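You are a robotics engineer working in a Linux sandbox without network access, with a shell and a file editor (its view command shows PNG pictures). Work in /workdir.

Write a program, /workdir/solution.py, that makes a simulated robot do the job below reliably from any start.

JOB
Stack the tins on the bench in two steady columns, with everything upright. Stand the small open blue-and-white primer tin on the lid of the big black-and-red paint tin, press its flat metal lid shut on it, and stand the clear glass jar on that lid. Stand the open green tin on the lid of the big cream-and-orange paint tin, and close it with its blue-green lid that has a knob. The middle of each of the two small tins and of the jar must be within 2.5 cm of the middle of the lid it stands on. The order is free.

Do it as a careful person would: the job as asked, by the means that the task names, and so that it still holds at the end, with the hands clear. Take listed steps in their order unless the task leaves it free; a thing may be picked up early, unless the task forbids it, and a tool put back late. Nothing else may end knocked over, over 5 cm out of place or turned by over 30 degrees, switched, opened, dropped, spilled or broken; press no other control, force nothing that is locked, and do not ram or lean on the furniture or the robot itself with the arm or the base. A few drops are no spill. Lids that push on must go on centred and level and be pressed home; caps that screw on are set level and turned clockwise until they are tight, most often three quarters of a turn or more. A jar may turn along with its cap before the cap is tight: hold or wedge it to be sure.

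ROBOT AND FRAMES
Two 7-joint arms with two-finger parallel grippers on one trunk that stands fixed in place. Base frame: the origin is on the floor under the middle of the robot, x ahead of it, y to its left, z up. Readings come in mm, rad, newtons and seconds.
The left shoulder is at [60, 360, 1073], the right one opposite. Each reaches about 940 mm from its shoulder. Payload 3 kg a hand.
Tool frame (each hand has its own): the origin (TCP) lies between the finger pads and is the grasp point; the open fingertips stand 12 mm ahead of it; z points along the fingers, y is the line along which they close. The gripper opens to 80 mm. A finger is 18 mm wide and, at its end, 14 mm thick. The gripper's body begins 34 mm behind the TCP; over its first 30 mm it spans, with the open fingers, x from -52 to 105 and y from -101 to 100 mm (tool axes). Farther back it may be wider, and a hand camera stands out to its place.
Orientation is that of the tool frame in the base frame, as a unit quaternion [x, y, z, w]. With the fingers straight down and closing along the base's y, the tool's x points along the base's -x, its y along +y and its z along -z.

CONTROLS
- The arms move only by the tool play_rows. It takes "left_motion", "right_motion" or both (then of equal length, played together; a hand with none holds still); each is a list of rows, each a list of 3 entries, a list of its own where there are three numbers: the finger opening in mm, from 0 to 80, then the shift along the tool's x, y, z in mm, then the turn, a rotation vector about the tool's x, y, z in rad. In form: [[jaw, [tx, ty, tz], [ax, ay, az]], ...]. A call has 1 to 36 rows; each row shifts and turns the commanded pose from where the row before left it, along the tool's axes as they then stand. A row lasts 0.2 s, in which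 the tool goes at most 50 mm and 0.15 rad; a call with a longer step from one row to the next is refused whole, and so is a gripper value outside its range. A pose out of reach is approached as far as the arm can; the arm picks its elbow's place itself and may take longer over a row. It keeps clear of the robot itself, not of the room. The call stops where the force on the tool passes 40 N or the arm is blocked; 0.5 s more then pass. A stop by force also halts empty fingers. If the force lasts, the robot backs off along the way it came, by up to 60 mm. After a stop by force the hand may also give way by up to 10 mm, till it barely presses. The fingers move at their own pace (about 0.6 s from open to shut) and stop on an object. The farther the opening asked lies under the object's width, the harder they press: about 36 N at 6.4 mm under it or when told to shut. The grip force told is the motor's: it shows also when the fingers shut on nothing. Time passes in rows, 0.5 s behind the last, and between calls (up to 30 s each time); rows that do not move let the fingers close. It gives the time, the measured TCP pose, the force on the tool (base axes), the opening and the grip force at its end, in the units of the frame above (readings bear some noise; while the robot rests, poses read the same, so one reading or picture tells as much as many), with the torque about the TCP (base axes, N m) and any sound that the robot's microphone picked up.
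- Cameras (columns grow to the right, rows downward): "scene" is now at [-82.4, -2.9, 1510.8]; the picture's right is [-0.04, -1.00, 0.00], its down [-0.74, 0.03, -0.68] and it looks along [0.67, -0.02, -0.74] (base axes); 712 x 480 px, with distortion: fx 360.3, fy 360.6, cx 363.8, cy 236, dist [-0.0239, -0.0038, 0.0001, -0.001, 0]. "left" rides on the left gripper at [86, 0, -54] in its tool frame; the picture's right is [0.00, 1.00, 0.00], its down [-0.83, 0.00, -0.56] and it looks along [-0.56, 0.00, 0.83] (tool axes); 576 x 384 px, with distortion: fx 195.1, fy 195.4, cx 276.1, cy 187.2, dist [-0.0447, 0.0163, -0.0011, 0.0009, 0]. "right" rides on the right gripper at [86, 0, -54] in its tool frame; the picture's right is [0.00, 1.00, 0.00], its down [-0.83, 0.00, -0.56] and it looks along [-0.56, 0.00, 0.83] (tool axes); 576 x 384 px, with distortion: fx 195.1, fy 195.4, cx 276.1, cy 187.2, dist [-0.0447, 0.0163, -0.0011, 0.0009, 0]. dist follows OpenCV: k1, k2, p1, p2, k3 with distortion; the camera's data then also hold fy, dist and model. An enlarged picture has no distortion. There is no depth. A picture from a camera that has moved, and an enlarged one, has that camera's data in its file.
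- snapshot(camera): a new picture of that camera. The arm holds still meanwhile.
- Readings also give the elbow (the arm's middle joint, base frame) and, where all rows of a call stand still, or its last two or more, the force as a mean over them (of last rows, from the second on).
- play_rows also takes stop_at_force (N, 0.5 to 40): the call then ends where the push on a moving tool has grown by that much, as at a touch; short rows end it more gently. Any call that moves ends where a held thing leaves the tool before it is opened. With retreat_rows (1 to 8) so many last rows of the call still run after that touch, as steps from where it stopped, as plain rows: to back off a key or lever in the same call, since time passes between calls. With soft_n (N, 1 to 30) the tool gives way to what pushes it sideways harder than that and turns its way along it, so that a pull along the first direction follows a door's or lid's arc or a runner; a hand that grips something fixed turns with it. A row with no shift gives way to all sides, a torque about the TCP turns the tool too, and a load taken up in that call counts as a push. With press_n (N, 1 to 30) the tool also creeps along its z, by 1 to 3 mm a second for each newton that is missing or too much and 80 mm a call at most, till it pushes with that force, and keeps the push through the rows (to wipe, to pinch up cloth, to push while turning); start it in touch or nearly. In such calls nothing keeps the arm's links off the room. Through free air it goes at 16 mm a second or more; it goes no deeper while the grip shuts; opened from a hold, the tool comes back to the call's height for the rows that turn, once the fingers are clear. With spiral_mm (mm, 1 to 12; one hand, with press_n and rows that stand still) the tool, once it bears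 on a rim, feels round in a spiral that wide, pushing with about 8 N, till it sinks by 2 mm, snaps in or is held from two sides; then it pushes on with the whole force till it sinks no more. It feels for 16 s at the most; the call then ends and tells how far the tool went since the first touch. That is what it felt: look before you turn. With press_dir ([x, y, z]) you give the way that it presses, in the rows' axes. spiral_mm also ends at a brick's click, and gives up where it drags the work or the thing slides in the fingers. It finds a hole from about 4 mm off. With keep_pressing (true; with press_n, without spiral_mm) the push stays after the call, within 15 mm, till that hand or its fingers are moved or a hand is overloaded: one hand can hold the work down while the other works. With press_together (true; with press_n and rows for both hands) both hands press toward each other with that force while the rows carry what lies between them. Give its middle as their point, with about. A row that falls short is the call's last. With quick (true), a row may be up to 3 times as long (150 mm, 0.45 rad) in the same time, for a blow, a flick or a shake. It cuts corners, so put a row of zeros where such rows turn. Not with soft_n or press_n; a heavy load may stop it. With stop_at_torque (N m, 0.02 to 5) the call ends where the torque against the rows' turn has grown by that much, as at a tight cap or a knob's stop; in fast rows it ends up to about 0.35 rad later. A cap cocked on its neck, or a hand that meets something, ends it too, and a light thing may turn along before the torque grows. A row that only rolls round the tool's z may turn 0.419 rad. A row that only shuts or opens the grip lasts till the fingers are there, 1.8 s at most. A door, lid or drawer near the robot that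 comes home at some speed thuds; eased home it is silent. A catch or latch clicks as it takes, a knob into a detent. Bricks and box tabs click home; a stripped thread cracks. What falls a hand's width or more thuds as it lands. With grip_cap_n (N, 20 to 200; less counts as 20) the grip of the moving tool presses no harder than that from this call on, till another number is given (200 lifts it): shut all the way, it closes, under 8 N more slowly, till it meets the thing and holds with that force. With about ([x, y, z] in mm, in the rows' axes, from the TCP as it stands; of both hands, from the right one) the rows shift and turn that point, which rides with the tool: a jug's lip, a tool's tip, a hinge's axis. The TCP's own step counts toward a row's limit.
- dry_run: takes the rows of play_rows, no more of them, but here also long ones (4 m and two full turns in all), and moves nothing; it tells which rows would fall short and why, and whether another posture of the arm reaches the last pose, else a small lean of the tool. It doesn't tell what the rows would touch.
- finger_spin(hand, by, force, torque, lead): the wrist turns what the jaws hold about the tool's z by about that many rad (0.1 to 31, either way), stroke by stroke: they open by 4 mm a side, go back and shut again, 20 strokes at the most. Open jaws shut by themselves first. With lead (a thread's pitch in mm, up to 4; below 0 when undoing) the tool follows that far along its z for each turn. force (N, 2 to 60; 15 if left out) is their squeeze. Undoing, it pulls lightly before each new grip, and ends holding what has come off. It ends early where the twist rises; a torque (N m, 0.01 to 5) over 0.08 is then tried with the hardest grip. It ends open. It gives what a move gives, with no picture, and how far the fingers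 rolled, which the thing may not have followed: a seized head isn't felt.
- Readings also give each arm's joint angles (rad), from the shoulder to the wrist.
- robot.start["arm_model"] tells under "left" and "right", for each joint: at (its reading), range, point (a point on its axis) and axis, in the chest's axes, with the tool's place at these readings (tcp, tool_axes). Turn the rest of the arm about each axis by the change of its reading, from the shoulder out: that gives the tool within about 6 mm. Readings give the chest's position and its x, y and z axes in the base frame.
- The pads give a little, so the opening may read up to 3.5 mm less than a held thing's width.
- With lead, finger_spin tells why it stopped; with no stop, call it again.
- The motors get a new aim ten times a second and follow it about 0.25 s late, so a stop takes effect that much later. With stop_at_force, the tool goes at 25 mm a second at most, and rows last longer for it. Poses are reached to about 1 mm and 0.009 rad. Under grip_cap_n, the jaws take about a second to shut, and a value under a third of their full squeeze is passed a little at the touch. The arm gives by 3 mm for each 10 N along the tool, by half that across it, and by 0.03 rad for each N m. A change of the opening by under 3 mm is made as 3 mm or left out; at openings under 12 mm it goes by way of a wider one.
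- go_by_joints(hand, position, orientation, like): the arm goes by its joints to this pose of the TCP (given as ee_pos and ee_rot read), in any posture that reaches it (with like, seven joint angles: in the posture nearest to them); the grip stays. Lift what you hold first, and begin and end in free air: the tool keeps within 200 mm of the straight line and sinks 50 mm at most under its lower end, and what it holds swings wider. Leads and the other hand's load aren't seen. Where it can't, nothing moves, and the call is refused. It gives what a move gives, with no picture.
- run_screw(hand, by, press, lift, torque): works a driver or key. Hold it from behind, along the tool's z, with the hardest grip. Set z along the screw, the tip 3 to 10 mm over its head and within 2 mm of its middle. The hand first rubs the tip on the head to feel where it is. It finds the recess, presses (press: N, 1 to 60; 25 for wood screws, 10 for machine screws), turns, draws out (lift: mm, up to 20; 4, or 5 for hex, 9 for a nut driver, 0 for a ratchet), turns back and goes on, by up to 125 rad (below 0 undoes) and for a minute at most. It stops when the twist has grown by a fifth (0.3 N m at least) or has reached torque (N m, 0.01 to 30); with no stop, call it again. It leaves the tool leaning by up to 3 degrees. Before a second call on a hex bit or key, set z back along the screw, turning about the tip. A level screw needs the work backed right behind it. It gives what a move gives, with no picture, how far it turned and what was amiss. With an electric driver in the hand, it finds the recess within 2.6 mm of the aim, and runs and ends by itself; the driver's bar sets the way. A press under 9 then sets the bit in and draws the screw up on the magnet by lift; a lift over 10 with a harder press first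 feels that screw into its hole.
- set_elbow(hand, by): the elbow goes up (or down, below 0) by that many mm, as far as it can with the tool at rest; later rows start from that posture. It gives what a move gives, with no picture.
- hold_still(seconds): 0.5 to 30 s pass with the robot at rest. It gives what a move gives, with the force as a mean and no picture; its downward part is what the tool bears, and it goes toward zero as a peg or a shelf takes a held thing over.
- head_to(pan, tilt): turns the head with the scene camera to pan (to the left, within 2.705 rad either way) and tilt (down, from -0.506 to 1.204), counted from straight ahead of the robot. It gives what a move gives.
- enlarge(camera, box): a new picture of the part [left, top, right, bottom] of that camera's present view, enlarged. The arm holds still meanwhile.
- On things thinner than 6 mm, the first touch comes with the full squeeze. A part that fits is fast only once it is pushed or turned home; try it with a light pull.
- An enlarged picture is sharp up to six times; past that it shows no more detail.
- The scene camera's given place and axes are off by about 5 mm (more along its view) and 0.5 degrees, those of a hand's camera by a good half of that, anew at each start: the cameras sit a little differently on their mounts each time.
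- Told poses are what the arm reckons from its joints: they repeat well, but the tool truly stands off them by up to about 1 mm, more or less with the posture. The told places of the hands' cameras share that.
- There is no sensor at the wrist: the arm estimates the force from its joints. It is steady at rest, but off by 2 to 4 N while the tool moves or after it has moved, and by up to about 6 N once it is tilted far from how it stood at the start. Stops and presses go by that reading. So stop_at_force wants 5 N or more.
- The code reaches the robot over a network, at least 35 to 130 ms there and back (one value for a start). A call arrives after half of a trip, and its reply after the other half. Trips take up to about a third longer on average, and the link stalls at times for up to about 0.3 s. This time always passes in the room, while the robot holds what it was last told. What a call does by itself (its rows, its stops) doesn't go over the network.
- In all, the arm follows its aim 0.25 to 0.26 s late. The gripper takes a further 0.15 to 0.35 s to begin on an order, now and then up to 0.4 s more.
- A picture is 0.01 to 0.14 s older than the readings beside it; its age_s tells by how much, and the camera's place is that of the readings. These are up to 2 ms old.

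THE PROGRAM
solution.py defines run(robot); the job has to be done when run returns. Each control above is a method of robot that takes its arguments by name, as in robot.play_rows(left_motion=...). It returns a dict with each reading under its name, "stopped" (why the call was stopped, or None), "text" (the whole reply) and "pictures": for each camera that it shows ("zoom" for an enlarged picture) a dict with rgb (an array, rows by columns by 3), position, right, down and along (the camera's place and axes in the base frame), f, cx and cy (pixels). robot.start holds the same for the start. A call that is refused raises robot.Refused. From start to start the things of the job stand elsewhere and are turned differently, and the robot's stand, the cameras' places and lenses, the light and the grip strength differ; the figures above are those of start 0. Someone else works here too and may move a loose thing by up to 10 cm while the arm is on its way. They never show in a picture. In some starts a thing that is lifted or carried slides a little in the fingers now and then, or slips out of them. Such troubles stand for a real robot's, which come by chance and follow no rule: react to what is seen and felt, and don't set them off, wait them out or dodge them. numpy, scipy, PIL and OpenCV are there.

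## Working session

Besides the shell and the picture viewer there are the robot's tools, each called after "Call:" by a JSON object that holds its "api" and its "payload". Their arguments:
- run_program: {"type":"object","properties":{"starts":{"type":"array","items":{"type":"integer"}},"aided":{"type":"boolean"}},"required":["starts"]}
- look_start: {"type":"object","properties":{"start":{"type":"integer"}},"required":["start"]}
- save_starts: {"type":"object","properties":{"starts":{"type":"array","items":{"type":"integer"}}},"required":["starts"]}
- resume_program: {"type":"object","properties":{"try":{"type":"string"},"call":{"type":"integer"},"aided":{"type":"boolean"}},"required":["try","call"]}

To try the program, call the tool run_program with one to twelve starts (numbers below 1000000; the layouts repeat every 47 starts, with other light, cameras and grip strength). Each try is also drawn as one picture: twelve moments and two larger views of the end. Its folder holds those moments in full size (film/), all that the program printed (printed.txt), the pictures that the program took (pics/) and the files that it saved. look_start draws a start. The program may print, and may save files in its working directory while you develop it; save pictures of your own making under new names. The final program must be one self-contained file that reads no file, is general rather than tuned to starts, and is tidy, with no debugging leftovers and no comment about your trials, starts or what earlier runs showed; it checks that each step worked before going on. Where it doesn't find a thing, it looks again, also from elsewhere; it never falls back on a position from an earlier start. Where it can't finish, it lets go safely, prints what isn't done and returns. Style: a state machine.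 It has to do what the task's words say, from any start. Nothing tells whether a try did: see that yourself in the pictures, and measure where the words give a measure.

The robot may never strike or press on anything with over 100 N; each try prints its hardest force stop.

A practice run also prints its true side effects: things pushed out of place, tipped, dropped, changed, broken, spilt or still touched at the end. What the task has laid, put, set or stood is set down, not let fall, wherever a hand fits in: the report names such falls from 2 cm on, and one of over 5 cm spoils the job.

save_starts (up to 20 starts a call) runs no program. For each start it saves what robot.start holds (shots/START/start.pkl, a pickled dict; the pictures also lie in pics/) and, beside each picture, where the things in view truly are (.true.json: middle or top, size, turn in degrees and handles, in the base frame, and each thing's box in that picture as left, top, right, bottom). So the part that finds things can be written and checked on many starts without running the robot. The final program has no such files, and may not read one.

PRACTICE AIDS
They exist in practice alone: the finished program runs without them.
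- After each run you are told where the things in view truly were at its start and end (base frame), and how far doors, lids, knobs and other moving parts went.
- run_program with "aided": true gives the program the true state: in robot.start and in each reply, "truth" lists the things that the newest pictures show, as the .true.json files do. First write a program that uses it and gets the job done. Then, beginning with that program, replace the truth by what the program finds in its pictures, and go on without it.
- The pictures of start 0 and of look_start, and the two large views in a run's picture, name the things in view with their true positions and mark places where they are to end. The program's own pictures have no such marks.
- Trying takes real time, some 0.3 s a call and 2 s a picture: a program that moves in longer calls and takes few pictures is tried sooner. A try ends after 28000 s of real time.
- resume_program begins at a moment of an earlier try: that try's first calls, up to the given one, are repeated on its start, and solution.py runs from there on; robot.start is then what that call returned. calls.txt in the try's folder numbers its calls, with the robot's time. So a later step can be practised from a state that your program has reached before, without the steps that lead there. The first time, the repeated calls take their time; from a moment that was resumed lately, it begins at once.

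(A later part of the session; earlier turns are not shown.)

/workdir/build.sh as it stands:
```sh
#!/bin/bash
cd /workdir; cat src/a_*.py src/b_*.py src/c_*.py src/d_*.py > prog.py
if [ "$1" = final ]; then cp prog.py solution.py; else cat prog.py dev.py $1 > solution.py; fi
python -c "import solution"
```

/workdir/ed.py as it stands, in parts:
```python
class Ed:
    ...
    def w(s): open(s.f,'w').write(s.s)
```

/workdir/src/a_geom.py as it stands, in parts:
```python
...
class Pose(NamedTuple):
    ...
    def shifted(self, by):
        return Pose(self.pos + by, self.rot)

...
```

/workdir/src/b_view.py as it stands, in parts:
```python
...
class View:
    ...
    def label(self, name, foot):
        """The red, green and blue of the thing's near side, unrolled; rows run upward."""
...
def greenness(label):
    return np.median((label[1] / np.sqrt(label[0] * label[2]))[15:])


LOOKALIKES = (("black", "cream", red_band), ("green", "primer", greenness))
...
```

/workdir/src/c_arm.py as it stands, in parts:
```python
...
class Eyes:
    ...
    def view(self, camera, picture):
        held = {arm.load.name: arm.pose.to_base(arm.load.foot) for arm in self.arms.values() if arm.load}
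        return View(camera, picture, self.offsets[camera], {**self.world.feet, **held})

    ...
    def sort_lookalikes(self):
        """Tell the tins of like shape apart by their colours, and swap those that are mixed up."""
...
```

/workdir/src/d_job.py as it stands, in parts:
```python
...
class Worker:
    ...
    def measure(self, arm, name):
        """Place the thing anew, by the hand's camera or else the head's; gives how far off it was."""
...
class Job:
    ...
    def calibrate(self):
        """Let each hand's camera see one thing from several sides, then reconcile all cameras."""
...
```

```bash
cd /workdir && cp -r src old/src_v046 && cat ed.py && python3 - <<'E'
from ed import Ed
Ed('a_geom.py').r("from collections import Counter\n","from collections import Counter, defaultdict\n").w()
Ed('b_view.py').r('''def greenness(label):
    return np.median((label[1] / np.sqrt(label[0] * label[2]))[15:])
''','''def greenness(label):
    """How green the greenest parts of a label's top are; the rest may be hidden."""
    return np.percentile((label[1] / np.sqrt(label[0] * label[2]))[28:], 85)
''').w()
Ed('c_arm.py').r("self.labels = {}","self.labels = defaultdict(list)").r("self.labels[name] = view.label(name, foot)","self.labels[name].append(view.label(name, foot))").r(
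'''"""Tell the tins of like shape apart by their colours, and swap those that are mixed up."""''',
'''"""Tell the tins of like shape apart by their colours, and swap those that are clearly mixed up."""''').r(
"if on_bench and trait(labels[one]) < trait(labels[other]):","if on_bench and 1.25 * max(map(trait, labels[one])) < max(map(trait, labels[other])):").w()
Ed('d_job.py').r('''        self.measure(arm, name)
        pose = pose.shifted(self.world.feet[name] - planned[name])
''','''        self.measure(arm, name)
        self.eyes.sort_lookalikes()
        pose = pose.shifted(self.world.feet[name] - planned[name])
''').r('''        self.eyes.calibrate()
''','''        self.eyes.sort_lookalikes()
        self.eyes.calibrate()
''').w()
E
./build.sh final && cat > t39.py <<'E'
from t38 import *
from collections import defaultdict
R=defaultdict(lambda:defaultdict(list))
for d in sorted(D,key=lambda d:d['f']):
    R[d['f'].split('/')[1]][d['n']].append(d)
for one,other,trait in LOOKALIKES:
    first=[];allv=[];worst=[]
    for run,r in R.items():
        a=[d for d in r[one] if d['cam']=='scene' and 'zoom' in d['f']]; b=[d for d in r[other] if d['cam']=='scene' and 'zoom' in d['f']]
        if not a or not b: continue
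        ba=max(a[:3],key=lambda d:d['sc']); bb=max(b[:3],key=lambda d:d['sc'])
        first.append((round(float(trait(ba['labo'])/trait(bb['labo'])),2),run))
        allv.append((round(float(max(trait(d['lab']) for d in r[one])/max(trait(d['lab']) for d in r[other])),2),run))
        worst.append((round(float(trait(ba['lab'])/max(trait(d['lab']) for d in r[other])),2),run))
    print(one,len(first)); print(' first views, mixed up',sorted(first)[:8]); print(' all views',sorted(allv)[:5]); print(' first vs all',sorted(worst)[:5])
E
python3 t39.py
```

```text
class Ed:
    def __init__(s,f): s.f='/workdir/src/'+f; s.s=open(s.f).read()
    def r(s,a,b,n=1):
        assert s.s.count(a)==n or n is None and a in s.s,(s.s.count(a),a); s.s=s.s.replace(a,b); return s
    def span(s,a,b,new):
        assert s.s.count(a)==1,(s.s.count(a),a); i=s.s.index(a); j=s.s.index(b,i+1); s.s=s.s[:i]+new+s.s[j:]; return s
    def w(s): open(s.f,'w').write(s.s)
black 189
 first views, mixed up [(1.81, '028_start109'), (3.19, '036_start140'), (3.28, '042_start203'), (3.63, '036_start143'), (3.75, '022_start46'), (4.74, '027_start100'), (4.8, '036_start145'), (4.9, '026_start28')]
 all views [(3.14, '042_start231'), (3.46, '046_start255'), (3.47, '029_start122'), (3.51, '028_start114'), (3.62, '031_start122')]
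 first vs all [(1.81, '028_start109'), (1.99, '036_start145'), (2.48, '042_start203'), (2.55, '029_start117'), (2.7, '013_start4')]
green 190
 first views, mixed up [(1.3, '013_start4'), (1.3, '036_start145'), (1.33, '014_start4'), (1.33, '017_start4'), (1.33, '021_start4'), (1.33, '022_start4'), (1.33, '042_start231'), (1.33, '044_start4')]
 all views [(1.3, '013_start4'), (1.3, '014_start4'), (1.3, '035_start137'), (1.31, '022_start4'), (1.32, '017_start4')]
 first vs all [(1.24, '035_start137'), (1.29, '013_start4'), (1.29, '014_start4'), (1.29, '046_start278'), (1.3, '022_start4')]
```

```bash
cd /workdir && python3 - <<'E'
from ed import Ed
Ed('c_arm.py').r("1.25 * max(map","1.15 * max(map").w()
E
./build.sh final && cp solution.py old/prog_v048.py && awk 'length>110' solution.py | wc -l
```

```text
0
```

Call:
{"api": "run_program", "payload": {"starts": [265,312,359,333,325,344,308,309]}}

```text
start 265: the program ran to its end; ended at 388 s after 248 calls; force stops 0; side effects: none; picture: runs/048_start265/film.png
truly, at the start (base frame, mm): primer tin middle [858.0, -88.0, 820.0], turned 163.0 degrees; lid middle [608.0, -467.0, 921.0], turned -135.0 degrees; lid middle [707.0, -141.0, 764.0], turned -135.0 degrees; brush jar middle [423.0, -420.0, 817.0], turned -4.0 degrees; spacer tin middle [272.0, -561.0, 829.0], turned 152.0 degrees; lid middle [481.0, -622.0, 921.0], turned -135.0 degrees; lid middle [156.0, -721.0, 784.0], turned -135.0 degrees; dial middle [523.0, -297.0, 810.0], turned to 0.0 degrees (shut 0.0, open 355.0); emulsion tin middle [481.0, -622.0, 840.0], turned -135.0 degrees; setting timer middle [523.0, -297.0, 779.0], turned -135.0 degrees
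truly, at the end (base frame, mm): primer tin middle [613.0, -464.0, 981.0], turned 117.0 degrees; lid middle [608.0, -467.0, 921.0], turned -135.0 degrees; lid middle [612.0, -463.0, 1041.0], turned -161.0 degrees; brush jar middle [614.0, -462.0, 1098.0], turned 0.0 degrees; spacer tin middle [483.0, -618.0, 990.0], turned 123.0 degrees; lid middle [481.0, -622.0, 921.0], turned -135.0 degrees; lid middle [483.0, -619.0, 1065.0], turned -91.0 degrees
truly, parts that move: dial turns from 0 (shut) to 355 (open) degrees: 0 at the start, 0 to 0 on the way, 0 at the end; safety drawer slides from 0 (shut) to 330 (open) mm: 0 at the start, 0 to 0 on the way, 0 at the end; fixings drawer slides from 0 (shut) to 330 (open) mm: 0 at the start, 0 to 0 on the way, 0 at the end; tiling drawer slides from 0 (shut) to 330 (open) mm: 0 at the start, 0 to 0 on the way, 0 at the end

start 312: the program ran to its end; ended at 363 s after 233 calls; force stops 0; side effects: none; picture: runs/048_start312/film.png
truly, at the start (base frame, mm): primer tin middle [858.0, -88.0, 820.0], turned 163.0 degrees; lid middle [608.0, -467.0, 921.0], turned -135.0 degrees; lid middle [707.0, -141.0, 764.0], turned -135.0 degrees; brush jar middle [423.0, -420.0, 817.0], turned -4.0 degrees; spacer tin middle [272.0, -561.0, 829.0], turned 152.0 degrees; lid middle [481.0, -622.0, 921.0], turned -135.0 degrees; lid middle [156.0, -721.0, 784.0], turned -135.0 degrees
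truly, at the end (base frame, mm): primer tin middle [611.0, -463.0, 981.0], turned 114.0 degrees; lid middle [608.0, -467.0, 921.0], turned -135.0 degrees; lid middle [610.0, -462.0, 1041.0], turned -163.0 degrees; brush jar middle [611.0, -460.0, 1098.0], turned 0.0 degrees; spacer tin middle [484.0, -622.0, 990.0], turned 122.0 degrees; lid middle [481.0, -622.0, 921.0], turned -135.0 degrees; lid middle [484.0, -622.0, 1065.0], turned -92.0 degrees
truly, parts that move: dial turns from 0 (shut) to 355 (open) degrees: 0 at the start, 0 to 0 on the way, 0 at the end; safety drawer slides from 0 (shut) to 330 (open) mm: 0 at the start, 0 to 0 on the way, 0 at the end; fixings drawer slides from 0 (shut) to 330 (open) mm: 0 at the start, 0 to 0 on the way, 0 at the end; tiling drawer slides from 0 (shut) to 330 (open) mm: 0 at the start, 0 to 0 on the way, 0 at the end

start 359: the program ran to its end; ended at 354 s after 240 calls; force stops 0; side effects: none; picture: runs/048_start359/film.png
truly, at the start (base frame, mm): primer tin middle [858.0, -88.0, 820.0], turned 163.0 degrees; lid middle [608.0, -467.0, 921.0], turned -135.0 degrees; lid middle [707.0, -141.0, 764.0], turned -135.0 degrees; brush jar middle [423.0, -420.0, 817.0], turned -4.0 degrees; spacer tin middle [272.0, -561.0, 829.0], turned 152.0 degrees; lid middle [481.0, -622.0, 921.0], turned -135.0 degrees; emulsion tin middle [481.0, -622.0, 840.0], turned -135.0 degrees; masonry paint tin middle [608.0, -467.0, 840.0], turned -135.0 degrees
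truly, at the end (base frame, mm): primer tin middle [610.0, -466.0, 981.0], turned 153.0 degrees; lid middle [608.0, -467.0, 921.0], turned -135.0 degrees; lid middle [610.0, -466.0, 1041.0], turned -164.0 degrees; brush jar middle [616.0, -464.0, 1098.0], turned -2.0 degrees; spacer tin middle [483.0, -622.0, 990.0], turned 122.0 degrees; lid middle [481.0, -622.0, 921.0], turned -135.0 degrees; lid middle [483.0, -622.0, 1065.0], turned -92.0 degrees
truly, parts that move: dial turns from 0 (shut) to 355 (open) degrees: 0 at the start, 0 to 0 on the way, 0 at the end; safety drawer slides from 0 (shut) to 330 (open) mm: 0 at the start, 0 to 0 on the way, 0 at the end; fixings drawer slides from 0 (shut) to 330 (open) mm: 0 at the start, 0 to 0 on the way, 0 at the end; tiling drawer slides from 0 (shut) to 330 (open) mm: 0 at the start, 0 to 0 on the way, 0 at the end

start 333: the program ran to its end; ended at 452 s after 283 calls; force stops 0; side effects: none; picture: runs/048_start333/film.png
truly, at the start (base frame, mm): primer tin middle [604.0, 206.0, 820.0], turned 21.0 degrees; lid middle [593.0, 42.0, 921.0], turned -84.0 degrees; lid middle [450.0, 350.0, 764.0], turned -90.0 degrees; brush jar middle [457.0, -227.0, 817.0], turned 109.0 degrees; spacer tin middle [600.0, -309.0, 829.0], turned -95.0 degrees; lid middle [630.0, -150.0, 921.0], turned -90.0 degrees; lid middle [470.0, -450.0, 784.0], turned -90.0 degrees; masonry paint tin middle [593.0, 42.0, 840.0], turned -84.0 degrees; emulsion tin middle [630.0, -150.0, 840.0], turned -90.0 degrees; filling spatula middle [796.0, 68.0, 788.0], turned 113.0 degrees; corner trowel middle [853.0, 145.0, 808.0], turned 9.0 degrees; dial middle [430.0, 110.0, 810.0], turned to 0.0 degrees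 (shut 0.0, open 355.0)
truly, at the end (base frame, mm): primer tin middle [593.0, 43.0, 981.0], turned -13.0 degrees; lid middle [593.0, 42.0, 921.0], turned -84.0 degrees; lid middle [592.0, 43.0, 1041.0], turned -125.0 degrees; brush jar middle [592.0, 42.0, 1098.0], turned 132.0 degrees; spacer tin middle [635.0, -146.0, 990.0], turned -83.0 degrees; lid middle [630.0, -150.0, 921.0], turned -90.0 degrees; lid middle [635.0, -146.0, 1065.0], turned -57.0 degrees
truly, parts that move: dial turns from 0 (shut) to 355 (open) degrees: 0 at the start, 0 to 0 on the way, 0 at the end; fixings drawer slides from 0 (shut) to 330 (open) mm: 0 at the start, 0 to 0 on the way, 0 at the end; safety drawer slides from 0 (shut) to 330 (open) mm: 0 at the start, 0 to 0 on the way, 0 at the end; tiling drawer slides from 0 (shut) to 330 (open) mm: 0 at the start, 0 to 0 on the way, 0 at the end
STAND_PRIMER: the primer tin left the fingers
STAND_PRIMER: the primer tin left the fingers

start 325: the program ran to its end; ended at 406 s after 243 calls; force stops 0; side effects: none; picture: runs/048_start325/film.png
truly, at the start (base frame, mm): primer tin middle [527.0, 407.0, 820.0], turned 70.0 degrees; lid middle [560.0, 100.0, 921.0], turned -90.0 degrees; lid middle [400.0, 400.0, 764.0], turned -90.0 degrees; brush jar middle [418.0, 54.0, 817.0], turned -30.0 degrees; spacer tin middle [375.0, -248.0, 829.0], turned 132.0 degrees; lid middle [580.0, -100.0, 921.0], turned -90.0 degrees; lid middle [420.0, -400.0, 784.0], turned -90.0 degrees; emulsion tin middle [580.0, -100.0, 840.0], turned -90.0 degrees; masonry paint tin middle [560.0, 100.0, 840.0], turned -90.0 degrees
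truly, at the end (base frame, mm): primer tin middle [560.0, 101.0, 981.0], turned 34.0 degrees; lid middle [560.0, 100.0, 921.0], turned -90.0 degrees; lid middle [558.0, 101.0, 1041.0], turned -121.0 degrees; brush jar middle [559.0, 100.0, 1098.0], turned -61.0 degrees; spacer tin middle [579.0, -101.0, 990.0], turned 152.0 degrees; lid middle [580.0, -100.0, 921.0], turned -90.0 degrees; lid middle [579.0, -101.0, 1065.0], turned -58.0 degrees
truly, parts that move: dial turns from 0 (shut) to 355 (open) degrees: 0 at the start, 0 to 0 on the way, 0 at the end; fixings drawer slides from 0 (shut) to 330 (open) mm: 0 at the start, 0 to 0 on the way, 0 at the end; safety drawer slides from 0 (shut) to 330 (open) mm: 0 at the start, 0 to 0 on the way, 0 at the end; tiling drawer slides from 0 (shut) to 330 (open) mm: 0 at the start, 0 to 0 on the way, 0 at the end

start 344: the program ran to its end; ended at 388 s after 232 calls; force stops 0; side effects: none; picture: runs/048_start344/film.png
truly, at the start (base frame, mm): primer tin middle [793.0, 299.0, 820.0], turned 143.0 degrees; lid middle [769.0, 125.0, 921.0], turned 168.0 degrees; lid middle [650.0, 450.0, 764.0], turned -90.0 degrees; brush jar middle [601.0, -214.0, 817.0], turned -6.0 degrees; spacer tin middle [628.0, -67.0, 829.0], turned 60.0 degrees; lid middle [830.0, -50.0, 921.0], turned -90.0 degrees; lid middle [670.0, -350.0, 784.0], turned -90.0 degrees; emulsion tin middle [830.0, -50.0, 840.0], turned -90.0 degrees
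truly, at the end (base frame, mm): primer tin middle [770.0, 126.0, 981.0], turned 147.0 degrees; lid middle [769.0, 125.0, 921.0], turned 168.0 degrees; lid middle [769.0, 127.0, 1042.0], turned -131.0 degrees; brush jar middle [770.0, 126.0, 1098.0], turned 22.0 degrees; spacer tin middle [833.0, -47.0, 990.0], turned 77.0 degrees; lid middle [830.0, -50.0, 921.0], turned -90.0 degrees; lid middle [833.0, -47.0, 1065.0], turned -127.0 degrees
truly, parts that move: dial turns from 0 (shut) to 355 (open) degrees: 0 at the start, 0 to 0 on the way, 0 at the end; fixings drawer slides from 0 (shut) to 330 (open) mm: 0 at the start, 0 to 0 on the way, 0 at the end; safety drawer slides from 0 (shut) to 330 (open) mm: 0 at the start, 0 to 0 on the way, 0 at the end

start 308: the program ran to its end; ended at 400 s after 250 calls; force stops 0; side effects: none; picture: runs/048_start308/film.png
truly, at the start (base frame, mm): primer tin middle [783.0, 356.0, 820.0], turned 103.0 degrees; lid middle [760.0, 150.0, 921.0], turned -90.0 degrees; lid middle [600.0, 450.0, 764.0], turned -90.0 degrees; brush jar middle [617.0, 35.0, 817.0], turned -87.0 degrees; spacer tin middle [583.0, -145.0, 829.0], turned 46.0 degrees; lid middle [780.0, -50.0, 921.0], turned -90.0 degrees; lid middle [620.0, -350.0, 784.0], turned -90.0 degrees; dial middle [580.0, 210.0, 810.0], turned to 0.0 degrees (shut 0.0, open 355.0)
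truly, at the end (base frame, mm): primer tin middle [761.0, 151.0, 981.0], turned 84.0 degrees; lid middle [760.0, 150.0, 921.0], turned -90.0 degrees; lid middle [760.0, 152.0, 1041.0], turned -122.0 degrees; brush jar middle [762.0, 149.0, 1098.0], turned -100.0 degrees; spacer tin middle [780.0, -44.0, 990.0], turned 72.0 degrees; lid middle [780.0, -50.0, 921.0], turned -90.0 degrees; lid middle [780.0, -44.0, 1066.0], turned -67.0 degrees
truly, parts that move: dial turns from 0 (shut) to 355 (open) degrees: 0 at the start, 0 to 0 on the way, 0 at the end; fixings drawer slides from 0 (shut) to 330 (open) mm: 0 at the start, 0 to 0 on the way, 0 at the end; safety drawer slides from 0 (shut) to 330 (open) mm: 0 at the start, 0 to 0 on the way, 0 at the end
STAND_PRIMER: the primer tin left the fingers

start 309: the program ran to its end; ended at 375 s after 229 calls; force stops 0; side effects: none; picture: runs/048_start309/film.png
truly, at the start (base frame, mm): primer tin middle [737.0, 333.0, 820.0], turned -23.0 degrees; lid middle [760.0, 50.0, 921.0], turned -90.0 degrees; lid middle [600.0, 350.0, 764.0], turned -90.0 degrees; brush jar middle [608.0, -29.0, 817.0], turned -151.0 degrees; spacer tin middle [600.0, -208.0, 829.0], turned -85.0 degrees; lid middle [780.0, -150.0, 921.0], turned -90.0 degrees; lid middle [620.0, -450.0, 784.0], turned -90.0 degrees
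truly, at the end (base frame, mm): primer tin middle [763.0, 47.0, 981.0], turned -65.0 degrees; lid middle [760.0, 50.0, 921.0], turned -90.0 degrees; lid middle [762.0, 48.0, 1041.0], turned -117.0 degrees; brush jar middle [763.0, 47.0, 1098.0], turned -169.0 degrees; spacer tin middle [782.0, -148.0, 990.0], turned -106.0 degrees; lid middle [780.0, -150.0, 921.0], turned -90.0 degrees; lid middle [782.0, -148.0, 1065.0], turned -65.0 degrees
truly, parts that move: dial turns from 0 (shut) to 355 (open) degrees: 0 at the start, 0 to 0 on the way, 0 at the end; fixings drawer slides from 0 (shut) to 330 (open) mm: 0 at the start, 0 to 0 on the way, 0 at the end; safety drawer slides from 0 (shut) to 330 (open) mm: 0 at the start, 0 to 0 on the way, 0 at the end
```

Call:
{"api": "run_program", "payload": {"starts": [310,311,313,314,315,316,317,318]}}

```text
start 310: the program ran to its end; ended at 390 s after 230 calls; force stops 0; side effects: none; picture: runs/049_start310/film.png
truly, at the start (base frame, mm): primer tin middle [726.0, 373.0, 820.0], turned -179.0 degrees; lid middle [742.0, 101.0, 921.0], turned -86.0 degrees; lid middle [600.0, 350.0, 764.0], turned -90.0 degrees; brush jar middle [585.0, -219.0, 817.0], turned 5.0 degrees; spacer tin middle [715.0, -319.0, 829.0], turned 85.0 degrees; lid middle [724.0, -78.0, 921.0], turned -4.0 degrees; lid middle [620.0, -450.0, 784.0], turned -90.0 degrees; emulsion tin middle [724.0, -78.0, 840.0], turned -4.0 degrees; dial middle [580.0, 110.0, 810.0], turned to 0.0 degrees (shut 0.0, open 355.0); setting timer middle [580.0, 110.0, 779.0], turned -90.0 degrees
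truly, at the end (base frame, mm): primer tin middle [743.0, 98.0, 981.0], turned 158.0 degrees; lid middle [742.0, 101.0, 921.0], turned -86.0 degrees; lid middle [743.0, 98.0, 1042.0], turned -114.0 degrees; brush jar middle [745.0, 95.0, 1098.0], turned 3.0 degrees; spacer tin middle [724.0, -76.0, 990.0], turned 85.0 degrees; lid middle [724.0, -78.0, 921.0], turned -4.0 degrees; lid middle [725.0, -76.0, 1065.0], turned -58.0 degrees
truly, parts that move: dial turns from 0 (shut) to 355 (open) degrees: 0 at the start, 0 to 0 on the way, 0 at the end; fixings drawer slides from 0 (shut) to 330 (open) mm: 0 at the start, 0 to 0 on the way, 0 at the end; safety drawer slides from 0 (shut) to 330 (open) mm: 0 at the start, 0 to 0 on the way, 0 at the end; tiling drawer slides from 0 (shut) to 330 (open) mm: 0 at the start, 0 to 0 on the way, 0 at the end

start 311: the program ran to its end; ended at 378 s after 226 calls; force stops 0; side effects: none; picture: runs/049_start311/film.png
truly, at the start (base frame, mm): primer tin middle [739.0, 351.0, 820.0], turned -50.0 degrees; lid middle [742.0, 152.0, 921.0], turned -87.0 degrees; lid middle [600.0, 400.0, 764.0], turned -90.0 degrees; brush jar middle [582.0, -113.0, 817.0], turned 36.0 degrees; spacer tin middle [689.0, -257.0, 829.0], turned 81.0 degrees; lid middle [750.0, -106.0, 921.0], turned -177.0 degrees; lid middle [620.0, -400.0, 784.0], turned -90.0 degrees; emulsion tin middle [750.0, -106.0, 840.0], turned -177.0 degrees; dial middle [580.0, 160.0, 810.0], turned to 0.0 degrees (shut 0.0, open 355.0)
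truly, at the end (base frame, mm): primer tin middle [742.0, 157.0, 981.0], turned -68.0 degrees; lid middle [742.0, 152.0, 921.0], turned -87.0 degrees; lid middle [741.0, 157.0, 1042.0], turned -115.0 degrees; brush jar middle [742.0, 157.0, 1098.0], turned 60.0 degrees; spacer tin middle [747.0, -108.0, 990.0], turned 66.0 degrees; lid middle [750.0, -106.0, 921.0], turned -177.0 degrees; lid middle [747.0, -108.0, 1065.0], turned -66.0 degrees
truly, parts that move: dial turns from 0 (shut) to 355 (open) degrees: 0 at the start, 0 to 0 on the way, 0 at the end; fixings drawer slides from 0 (shut) to 330 (open) mm: 0 at the start, 0 to 0 on the way, 0 at the end; safety drawer slides from 0 (shut) to 330 (open) mm: 0 at the start, 0 to 0 on the way, 0 at the end

start 313: the program ran to its end; ended at 380 s after 228 calls; force stops 0; side effects: none; picture: runs/049_start313/film.png
truly, at the start (base frame, mm): primer tin middle [726.0, 329.0, 820.0], turned 64.0 degrees; lid middle [760.0, 50.0, 921.0], turned -90.0 degrees; lid middle [600.0, 350.0, 764.0], turned -90.0 degrees; brush jar middle [585.0, 20.0, 817.0], turned 100.0 degrees; spacer tin middle [583.0, -232.0, 829.0], turned 76.0 degrees; lid middle [754.0, -156.0, 921.0], turned 103.0 degrees; lid middle [620.0, -450.0, 784.0], turned -90.0 degrees; dial middle [580.0, 110.0, 810.0], turned to 0.0 degrees (shut 0.0, open 355.0); setting timer middle [580.0, 110.0, 779.0], turned -90.0 degrees
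truly, at the end (base frame, mm): primer tin middle [759.0, 53.0, 981.0], turned 42.0 degrees; lid middle [760.0, 50.0, 921.0], turned -90.0 degrees; lid middle [759.0, 54.0, 1042.0], turned -116.0 degrees; brush jar middle [761.0, 53.0, 1098.0], turned 86.0 degrees; spacer tin middle [753.0, -158.0, 990.0], turned 77.0 degrees; lid middle [754.0, -156.0, 921.0], turned 103.0 degrees; lid middle [753.0, -158.0, 1065.0], turned -64.0 degrees
truly, parts that move: dial turns from 0 (shut) to 355 (open) degrees: 0 at the start, 0 to 0 on the way, 0 at the end; fixings drawer slides from 0 (shut) to 330 (open) mm: 0 at the start, 0 to 0 on the way, 0 at the end; safety drawer slides from 0 (shut) to 330 (open) mm: 0 at the start, 0 to 0 on the way, 0 at the end

start 314: the program ran to its end; ended at 384 s after 226 calls; force stops 0; side effects: none; picture: runs/049_start314/film.png
truly, at the start (base frame, mm): primer tin middle [759.0, 592.0, 820.0], turned 116.0 degrees; lid middle [784.0, 219.0, 921.0], turned 102.0 degrees; lid middle [650.0, 450.0, 764.0], turned -90.0 degrees; brush jar middle [613.0, -44.0, 817.0], turned -147.0 degrees; spacer tin middle [801.0, -378.0, 829.0], turned -88.0 degrees; lid middle [816.0, -38.0, 921.0], turned 8.0 degrees; lid middle [670.0, -350.0, 784.0], turned -90.0 degrees; emulsion tin middle [816.0, -38.0, 840.0], turned 8.0 degrees; dial middle [630.0, 210.0, 810.0], turned to 0.0 degrees (shut 0.0, open 355.0)
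truly, at the end (base frame, mm): primer tin middle [786.0, 218.0, 981.0], turned 89.0 degrees; lid middle [784.0, 219.0, 921.0], turned 102.0 degrees; lid middle [785.0, 219.0, 1041.0], turned -122.0 degrees; brush jar middle [787.0, 219.0, 1098.0], turned -102.0 degrees; spacer tin middle [816.0, -35.0, 990.0], turned -85.0 degrees; lid middle [816.0, -38.0, 921.0], turned 8.0 degrees; lid middle [816.0, -35.0, 1066.0], turned -68.0 degrees
truly, parts that move: dial turns from 0 (shut) to 355 (open) degrees: 0 at the start, 0 to 0 on the way, 0 at the end; fixings drawer slides from 0 (shut) to 330 (open) mm: 0 at the start, 0 to 0 on the way, 0 at the end; safety drawer slides from 0 (shut) to 330 (open) mm: 0 at the start, 0 to 0 on the way, 0 at the end; tiling drawer slides from 0 (shut) to 330 (open) mm: 0 at the start, 0 to 0 on the way, 0 at the end

start 315: the program ran to its end; ended at 414 s after 255 calls; force stops 0; side effects: none; picture: runs/049_start315/film.png
truly, at the start (base frame, mm): primer tin middle [728.0, 303.0, 820.0], turned 47.0 degrees; lid middle [741.0, 119.0, 921.0], turned -169.0 degrees; lid middle [600.0, 400.0, 764.0], turned -90.0 degrees; brush jar middle [581.0, 3.0, 817.0], turned -76.0 degrees; spacer tin middle [711.0, -263.0, 829.0], turned -78.0 degrees; lid middle [739.0, -88.0, 921.0], turned -109.0 degrees; lid middle [620.0, -400.0, 784.0], turned -90.0 degrees; dial middle [580.0, 160.0, 810.0], turned to 0.0 degrees (shut 0.0, open 355.0); setting timer middle [580.0, 160.0, 779.0], turned -90.0 degrees
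truly, at the end (base frame, mm): primer tin middle [742.0, 118.0, 981.0], turned 33.0 degrees; lid middle [741.0, 119.0, 921.0], turned -169.0 degrees; lid middle [741.0, 118.0, 1041.0], turned -118.0 degrees; brush jar middle [742.0, 118.0, 1098.0], turned -85.0 degrees; spacer tin middle [737.0, -84.0, 990.0], turned -108.0 degrees; lid middle [739.0, -88.0, 921.0], turned -109.0 degrees; lid middle [737.0, -84.0, 1065.0], turned -64.0 degrees
truly, parts that move: dial turns from 0 (shut) to 355 (open) degrees: 0 at the start, 0 to 0 on the way, 0 at the end; fixings drawer slides from 0 (shut) to 330 (open) mm: 0 at the start, 0 to 0 on the way, 0 at the end; safety drawer slides from 0 (shut) to 330 (open) mm: 0 at the start, 0 to 0 on the way, 0 at the end
CAP_GREEN: the lid with the knob left the fingers

start 316: the program ran to its end; ended at 394 s after 233 calls; force stops 0; side effects: none; picture: runs/049_start316/film.png
truly, at the start (base frame, mm): primer tin middle [726.0, 501.0, 820.0], turned -63.0 degrees; lid middle [760.0, 100.0, 921.0], turned -90.0 degrees; lid middle [600.0, 400.0, 764.0], turned -90.0 degrees; brush jar middle [562.0, -185.0, 817.0], turned -67.0 degrees; spacer tin middle [715.0, -257.0, 829.0], turned -25.0 degrees; lid middle [780.0, -100.0, 921.0], turned -90.0 degrees; lid middle [620.0, -400.0, 784.0], turned -90.0 degrees; dial middle [580.0, 160.0, 810.0], turned to 0.0 degrees (shut 0.0, open 355.0)
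truly, at the end (base frame, mm): primer tin middle [759.0, 104.0, 981.0], turned -78.0 degrees; lid middle [760.0, 100.0, 921.0], turned -90.0 degrees; lid middle [758.0, 105.0, 1041.0], turned -117.0 degrees; brush jar middle [760.0, 105.0, 1098.0], turned -34.0 degrees; spacer tin middle [781.0, -105.0, 990.0], turned -34.0 degrees; lid middle [780.0, -100.0, 921.0], turned -90.0 degrees; lid middle [781.0, -104.0, 1065.0], turned -67.0 degrees
truly, parts that move: dial turns from 0 (shut) to 355 (open) degrees: 0 at the start, 0 to 0 on the way, 0 at the end; fixings drawer slides from 0 (shut) to 330 (open) mm: 0 at the start, 0 to 0 on the way, 0 at the end; safety drawer slides from 0 (shut) to 330 (open) mm: 0 at the start, 0 to 0 on the way, 0 at the end; tiling drawer slides from 0 (shut) to 330 (open) mm: 0 at the start, 0 to 0 on the way, 0 at the end

start 317: the program ran to its end; ended at 388 s after 242 calls; force stops 0; side effects: none; picture: runs/049_start317/film.png
truly, at the start (base frame, mm): primer tin middle [750.0, 335.0, 820.0], turned -83.0 degrees; lid middle [714.0, 92.0, 921.0], turned 85.0 degrees; lid middle [600.0, 350.0, 764.0], turned -90.0 degrees; brush jar middle [645.0, -84.0, 817.0], turned -80.0 degrees; spacer tin middle [602.0, -257.0, 829.0], turned 167.0 degrees; lid middle [780.0, -150.0, 921.0], turned -90.0 degrees; lid middle [620.0, -450.0, 784.0], turned -90.0 degrees
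truly, at the end (base frame, mm): primer tin middle [715.0, 90.0, 981.0], turned -105.0 degrees; lid middle [714.0, 92.0, 921.0], turned 85.0 degrees; lid middle [713.0, 89.0, 1041.0], turned -117.0 degrees; brush jar middle [715.0, 86.0, 1098.0], turned -73.0 degrees; spacer tin middle [782.0, -145.0, 990.0], turned 179.0 degrees; lid middle [780.0, -150.0, 921.0], turned -90.0 degrees; lid middle [782.0, -145.0, 1066.0], turned -65.0 degrees
truly, parts that move: dial turns from 0 (shut) to 355 (open) degrees: 0 at the start, 0 to 0 on the way, 0 at the end; fixings drawer slides from 0 (shut) to 330 (open) mm: 0 at the start, 0 to 0 on the way, 0 at the end; safety drawer slides from 0 (shut) to 330 (open) mm: 0 at the start, 0 to 0 on the way, 0 at the end

start 318: the program ran to its end; ended at 377 s after 227 calls; force stops 0; side effects: none; picture: runs/049_start318/film.png
truly, at the start (base frame, mm): primer tin middle [774.0, 335.0, 820.0], turned 46.0 degrees; lid middle [726.0, 137.0, 921.0], turned -63.0 degrees; lid middle [600.0, 400.0, 764.0], turned -90.0 degrees; brush jar middle [569.0, -62.0, 817.0], turned 177.0 degrees; spacer tin middle [642.0, -238.0, 829.0], turned 108.0 degrees; lid middle [757.0, -71.0, 921.0], turned 170.0 degrees; lid middle [620.0, -400.0, 784.0], turned -90.0 degrees; dial middle [580.0, 160.0, 810.0], turned to 0.0 degrees (shut 0.0, open 355.0)
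truly, at the end (base frame, mm): primer tin middle [728.0, 137.0, 981.0], turned 30.0 degrees; lid middle [726.0, 137.0, 921.0], turned -63.0 degrees; lid middle [728.0, 138.0, 1041.0], turned -117.0 degrees; brush jar middle [731.0, 139.0, 1098.0], turned -137.0 degrees; spacer tin middle [758.0, -70.0, 990.0], turned 142.0 degrees; lid middle [757.0, -71.0, 921.0], turned 170.0 degrees; lid middle [758.0, -70.0, 1066.0], turned -63.0 degrees
truly, parts that move: dial turns from 0 (shut) to 355 (open) degrees: 0 at the start, 0 to 0 on the way, 0 at the end; fixings drawer slides from 0 (shut) to 330 (open) mm: 0 at the start, 0 to 0 on the way, 0 at the end; safety drawer slides from 0 (shut) to 330 (open) mm: 0 at the start, 0 to 0 on the way, 0 at the end
```

View /workdir/runs/049_start315/film.png

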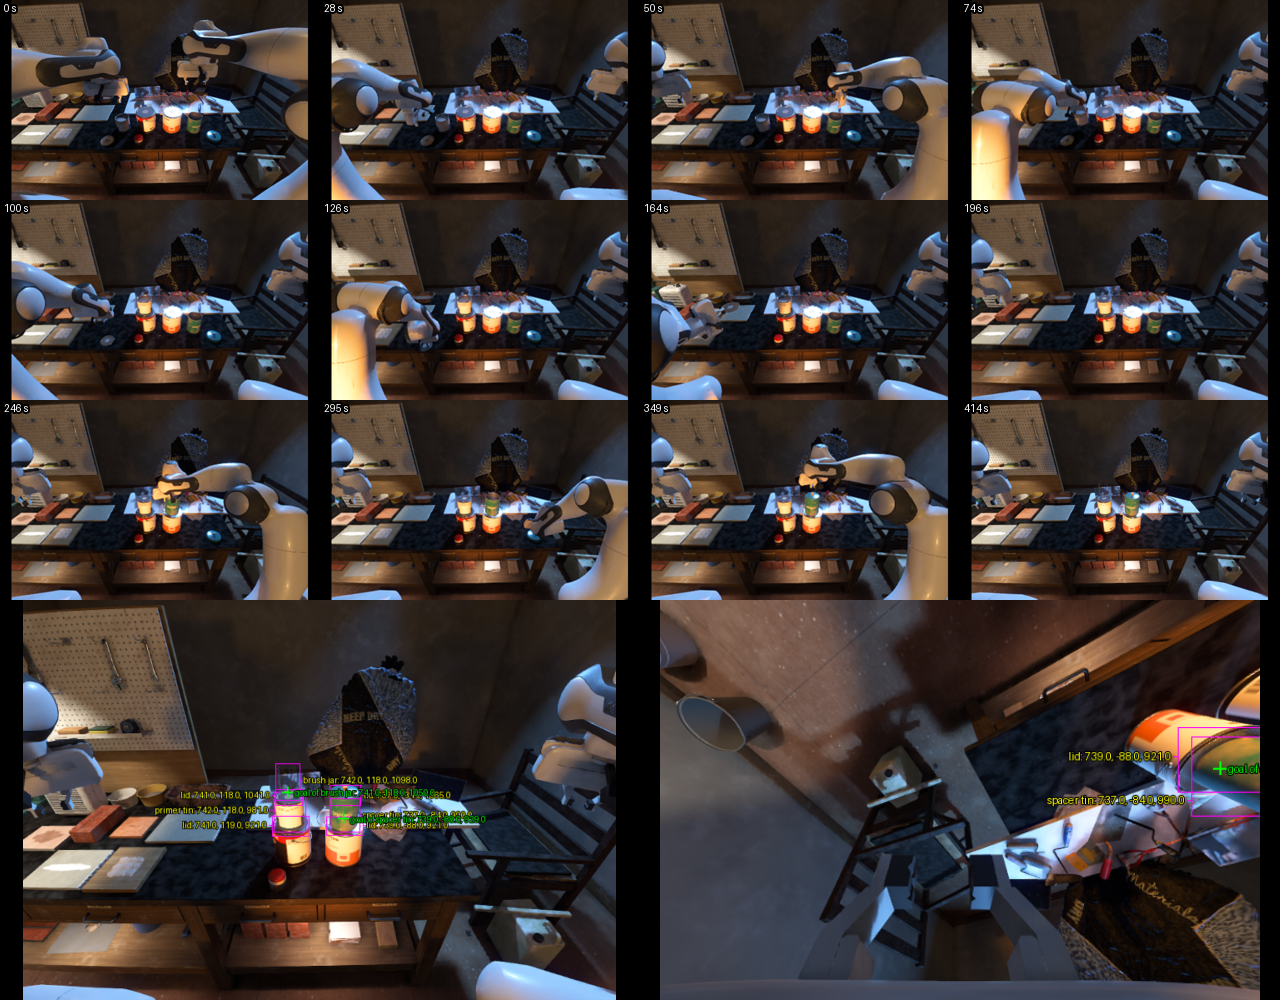

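```bash
cd /workdir && cmp solution.py runs/049_start315/solution.py && cmp solution.py runs/048_start265/solution.py && echo same; grep -nE "open\(|pickle|truth|debug|TODO|imwrite|log\(|dev only" solution.py; grep -n "print(" solution.py
```

```text
same
1404:                print(f"{state.name}: {trouble}")
1544:                print(f"FINISH: {trouble}")
1547:                print(f"Not done: the {SHAPES[name].title} isn't in place on the {SHAPES[support].title}.")
1549:                print(f"Not done: the {SHAPES[name].title} isn't pressed shut.")
```

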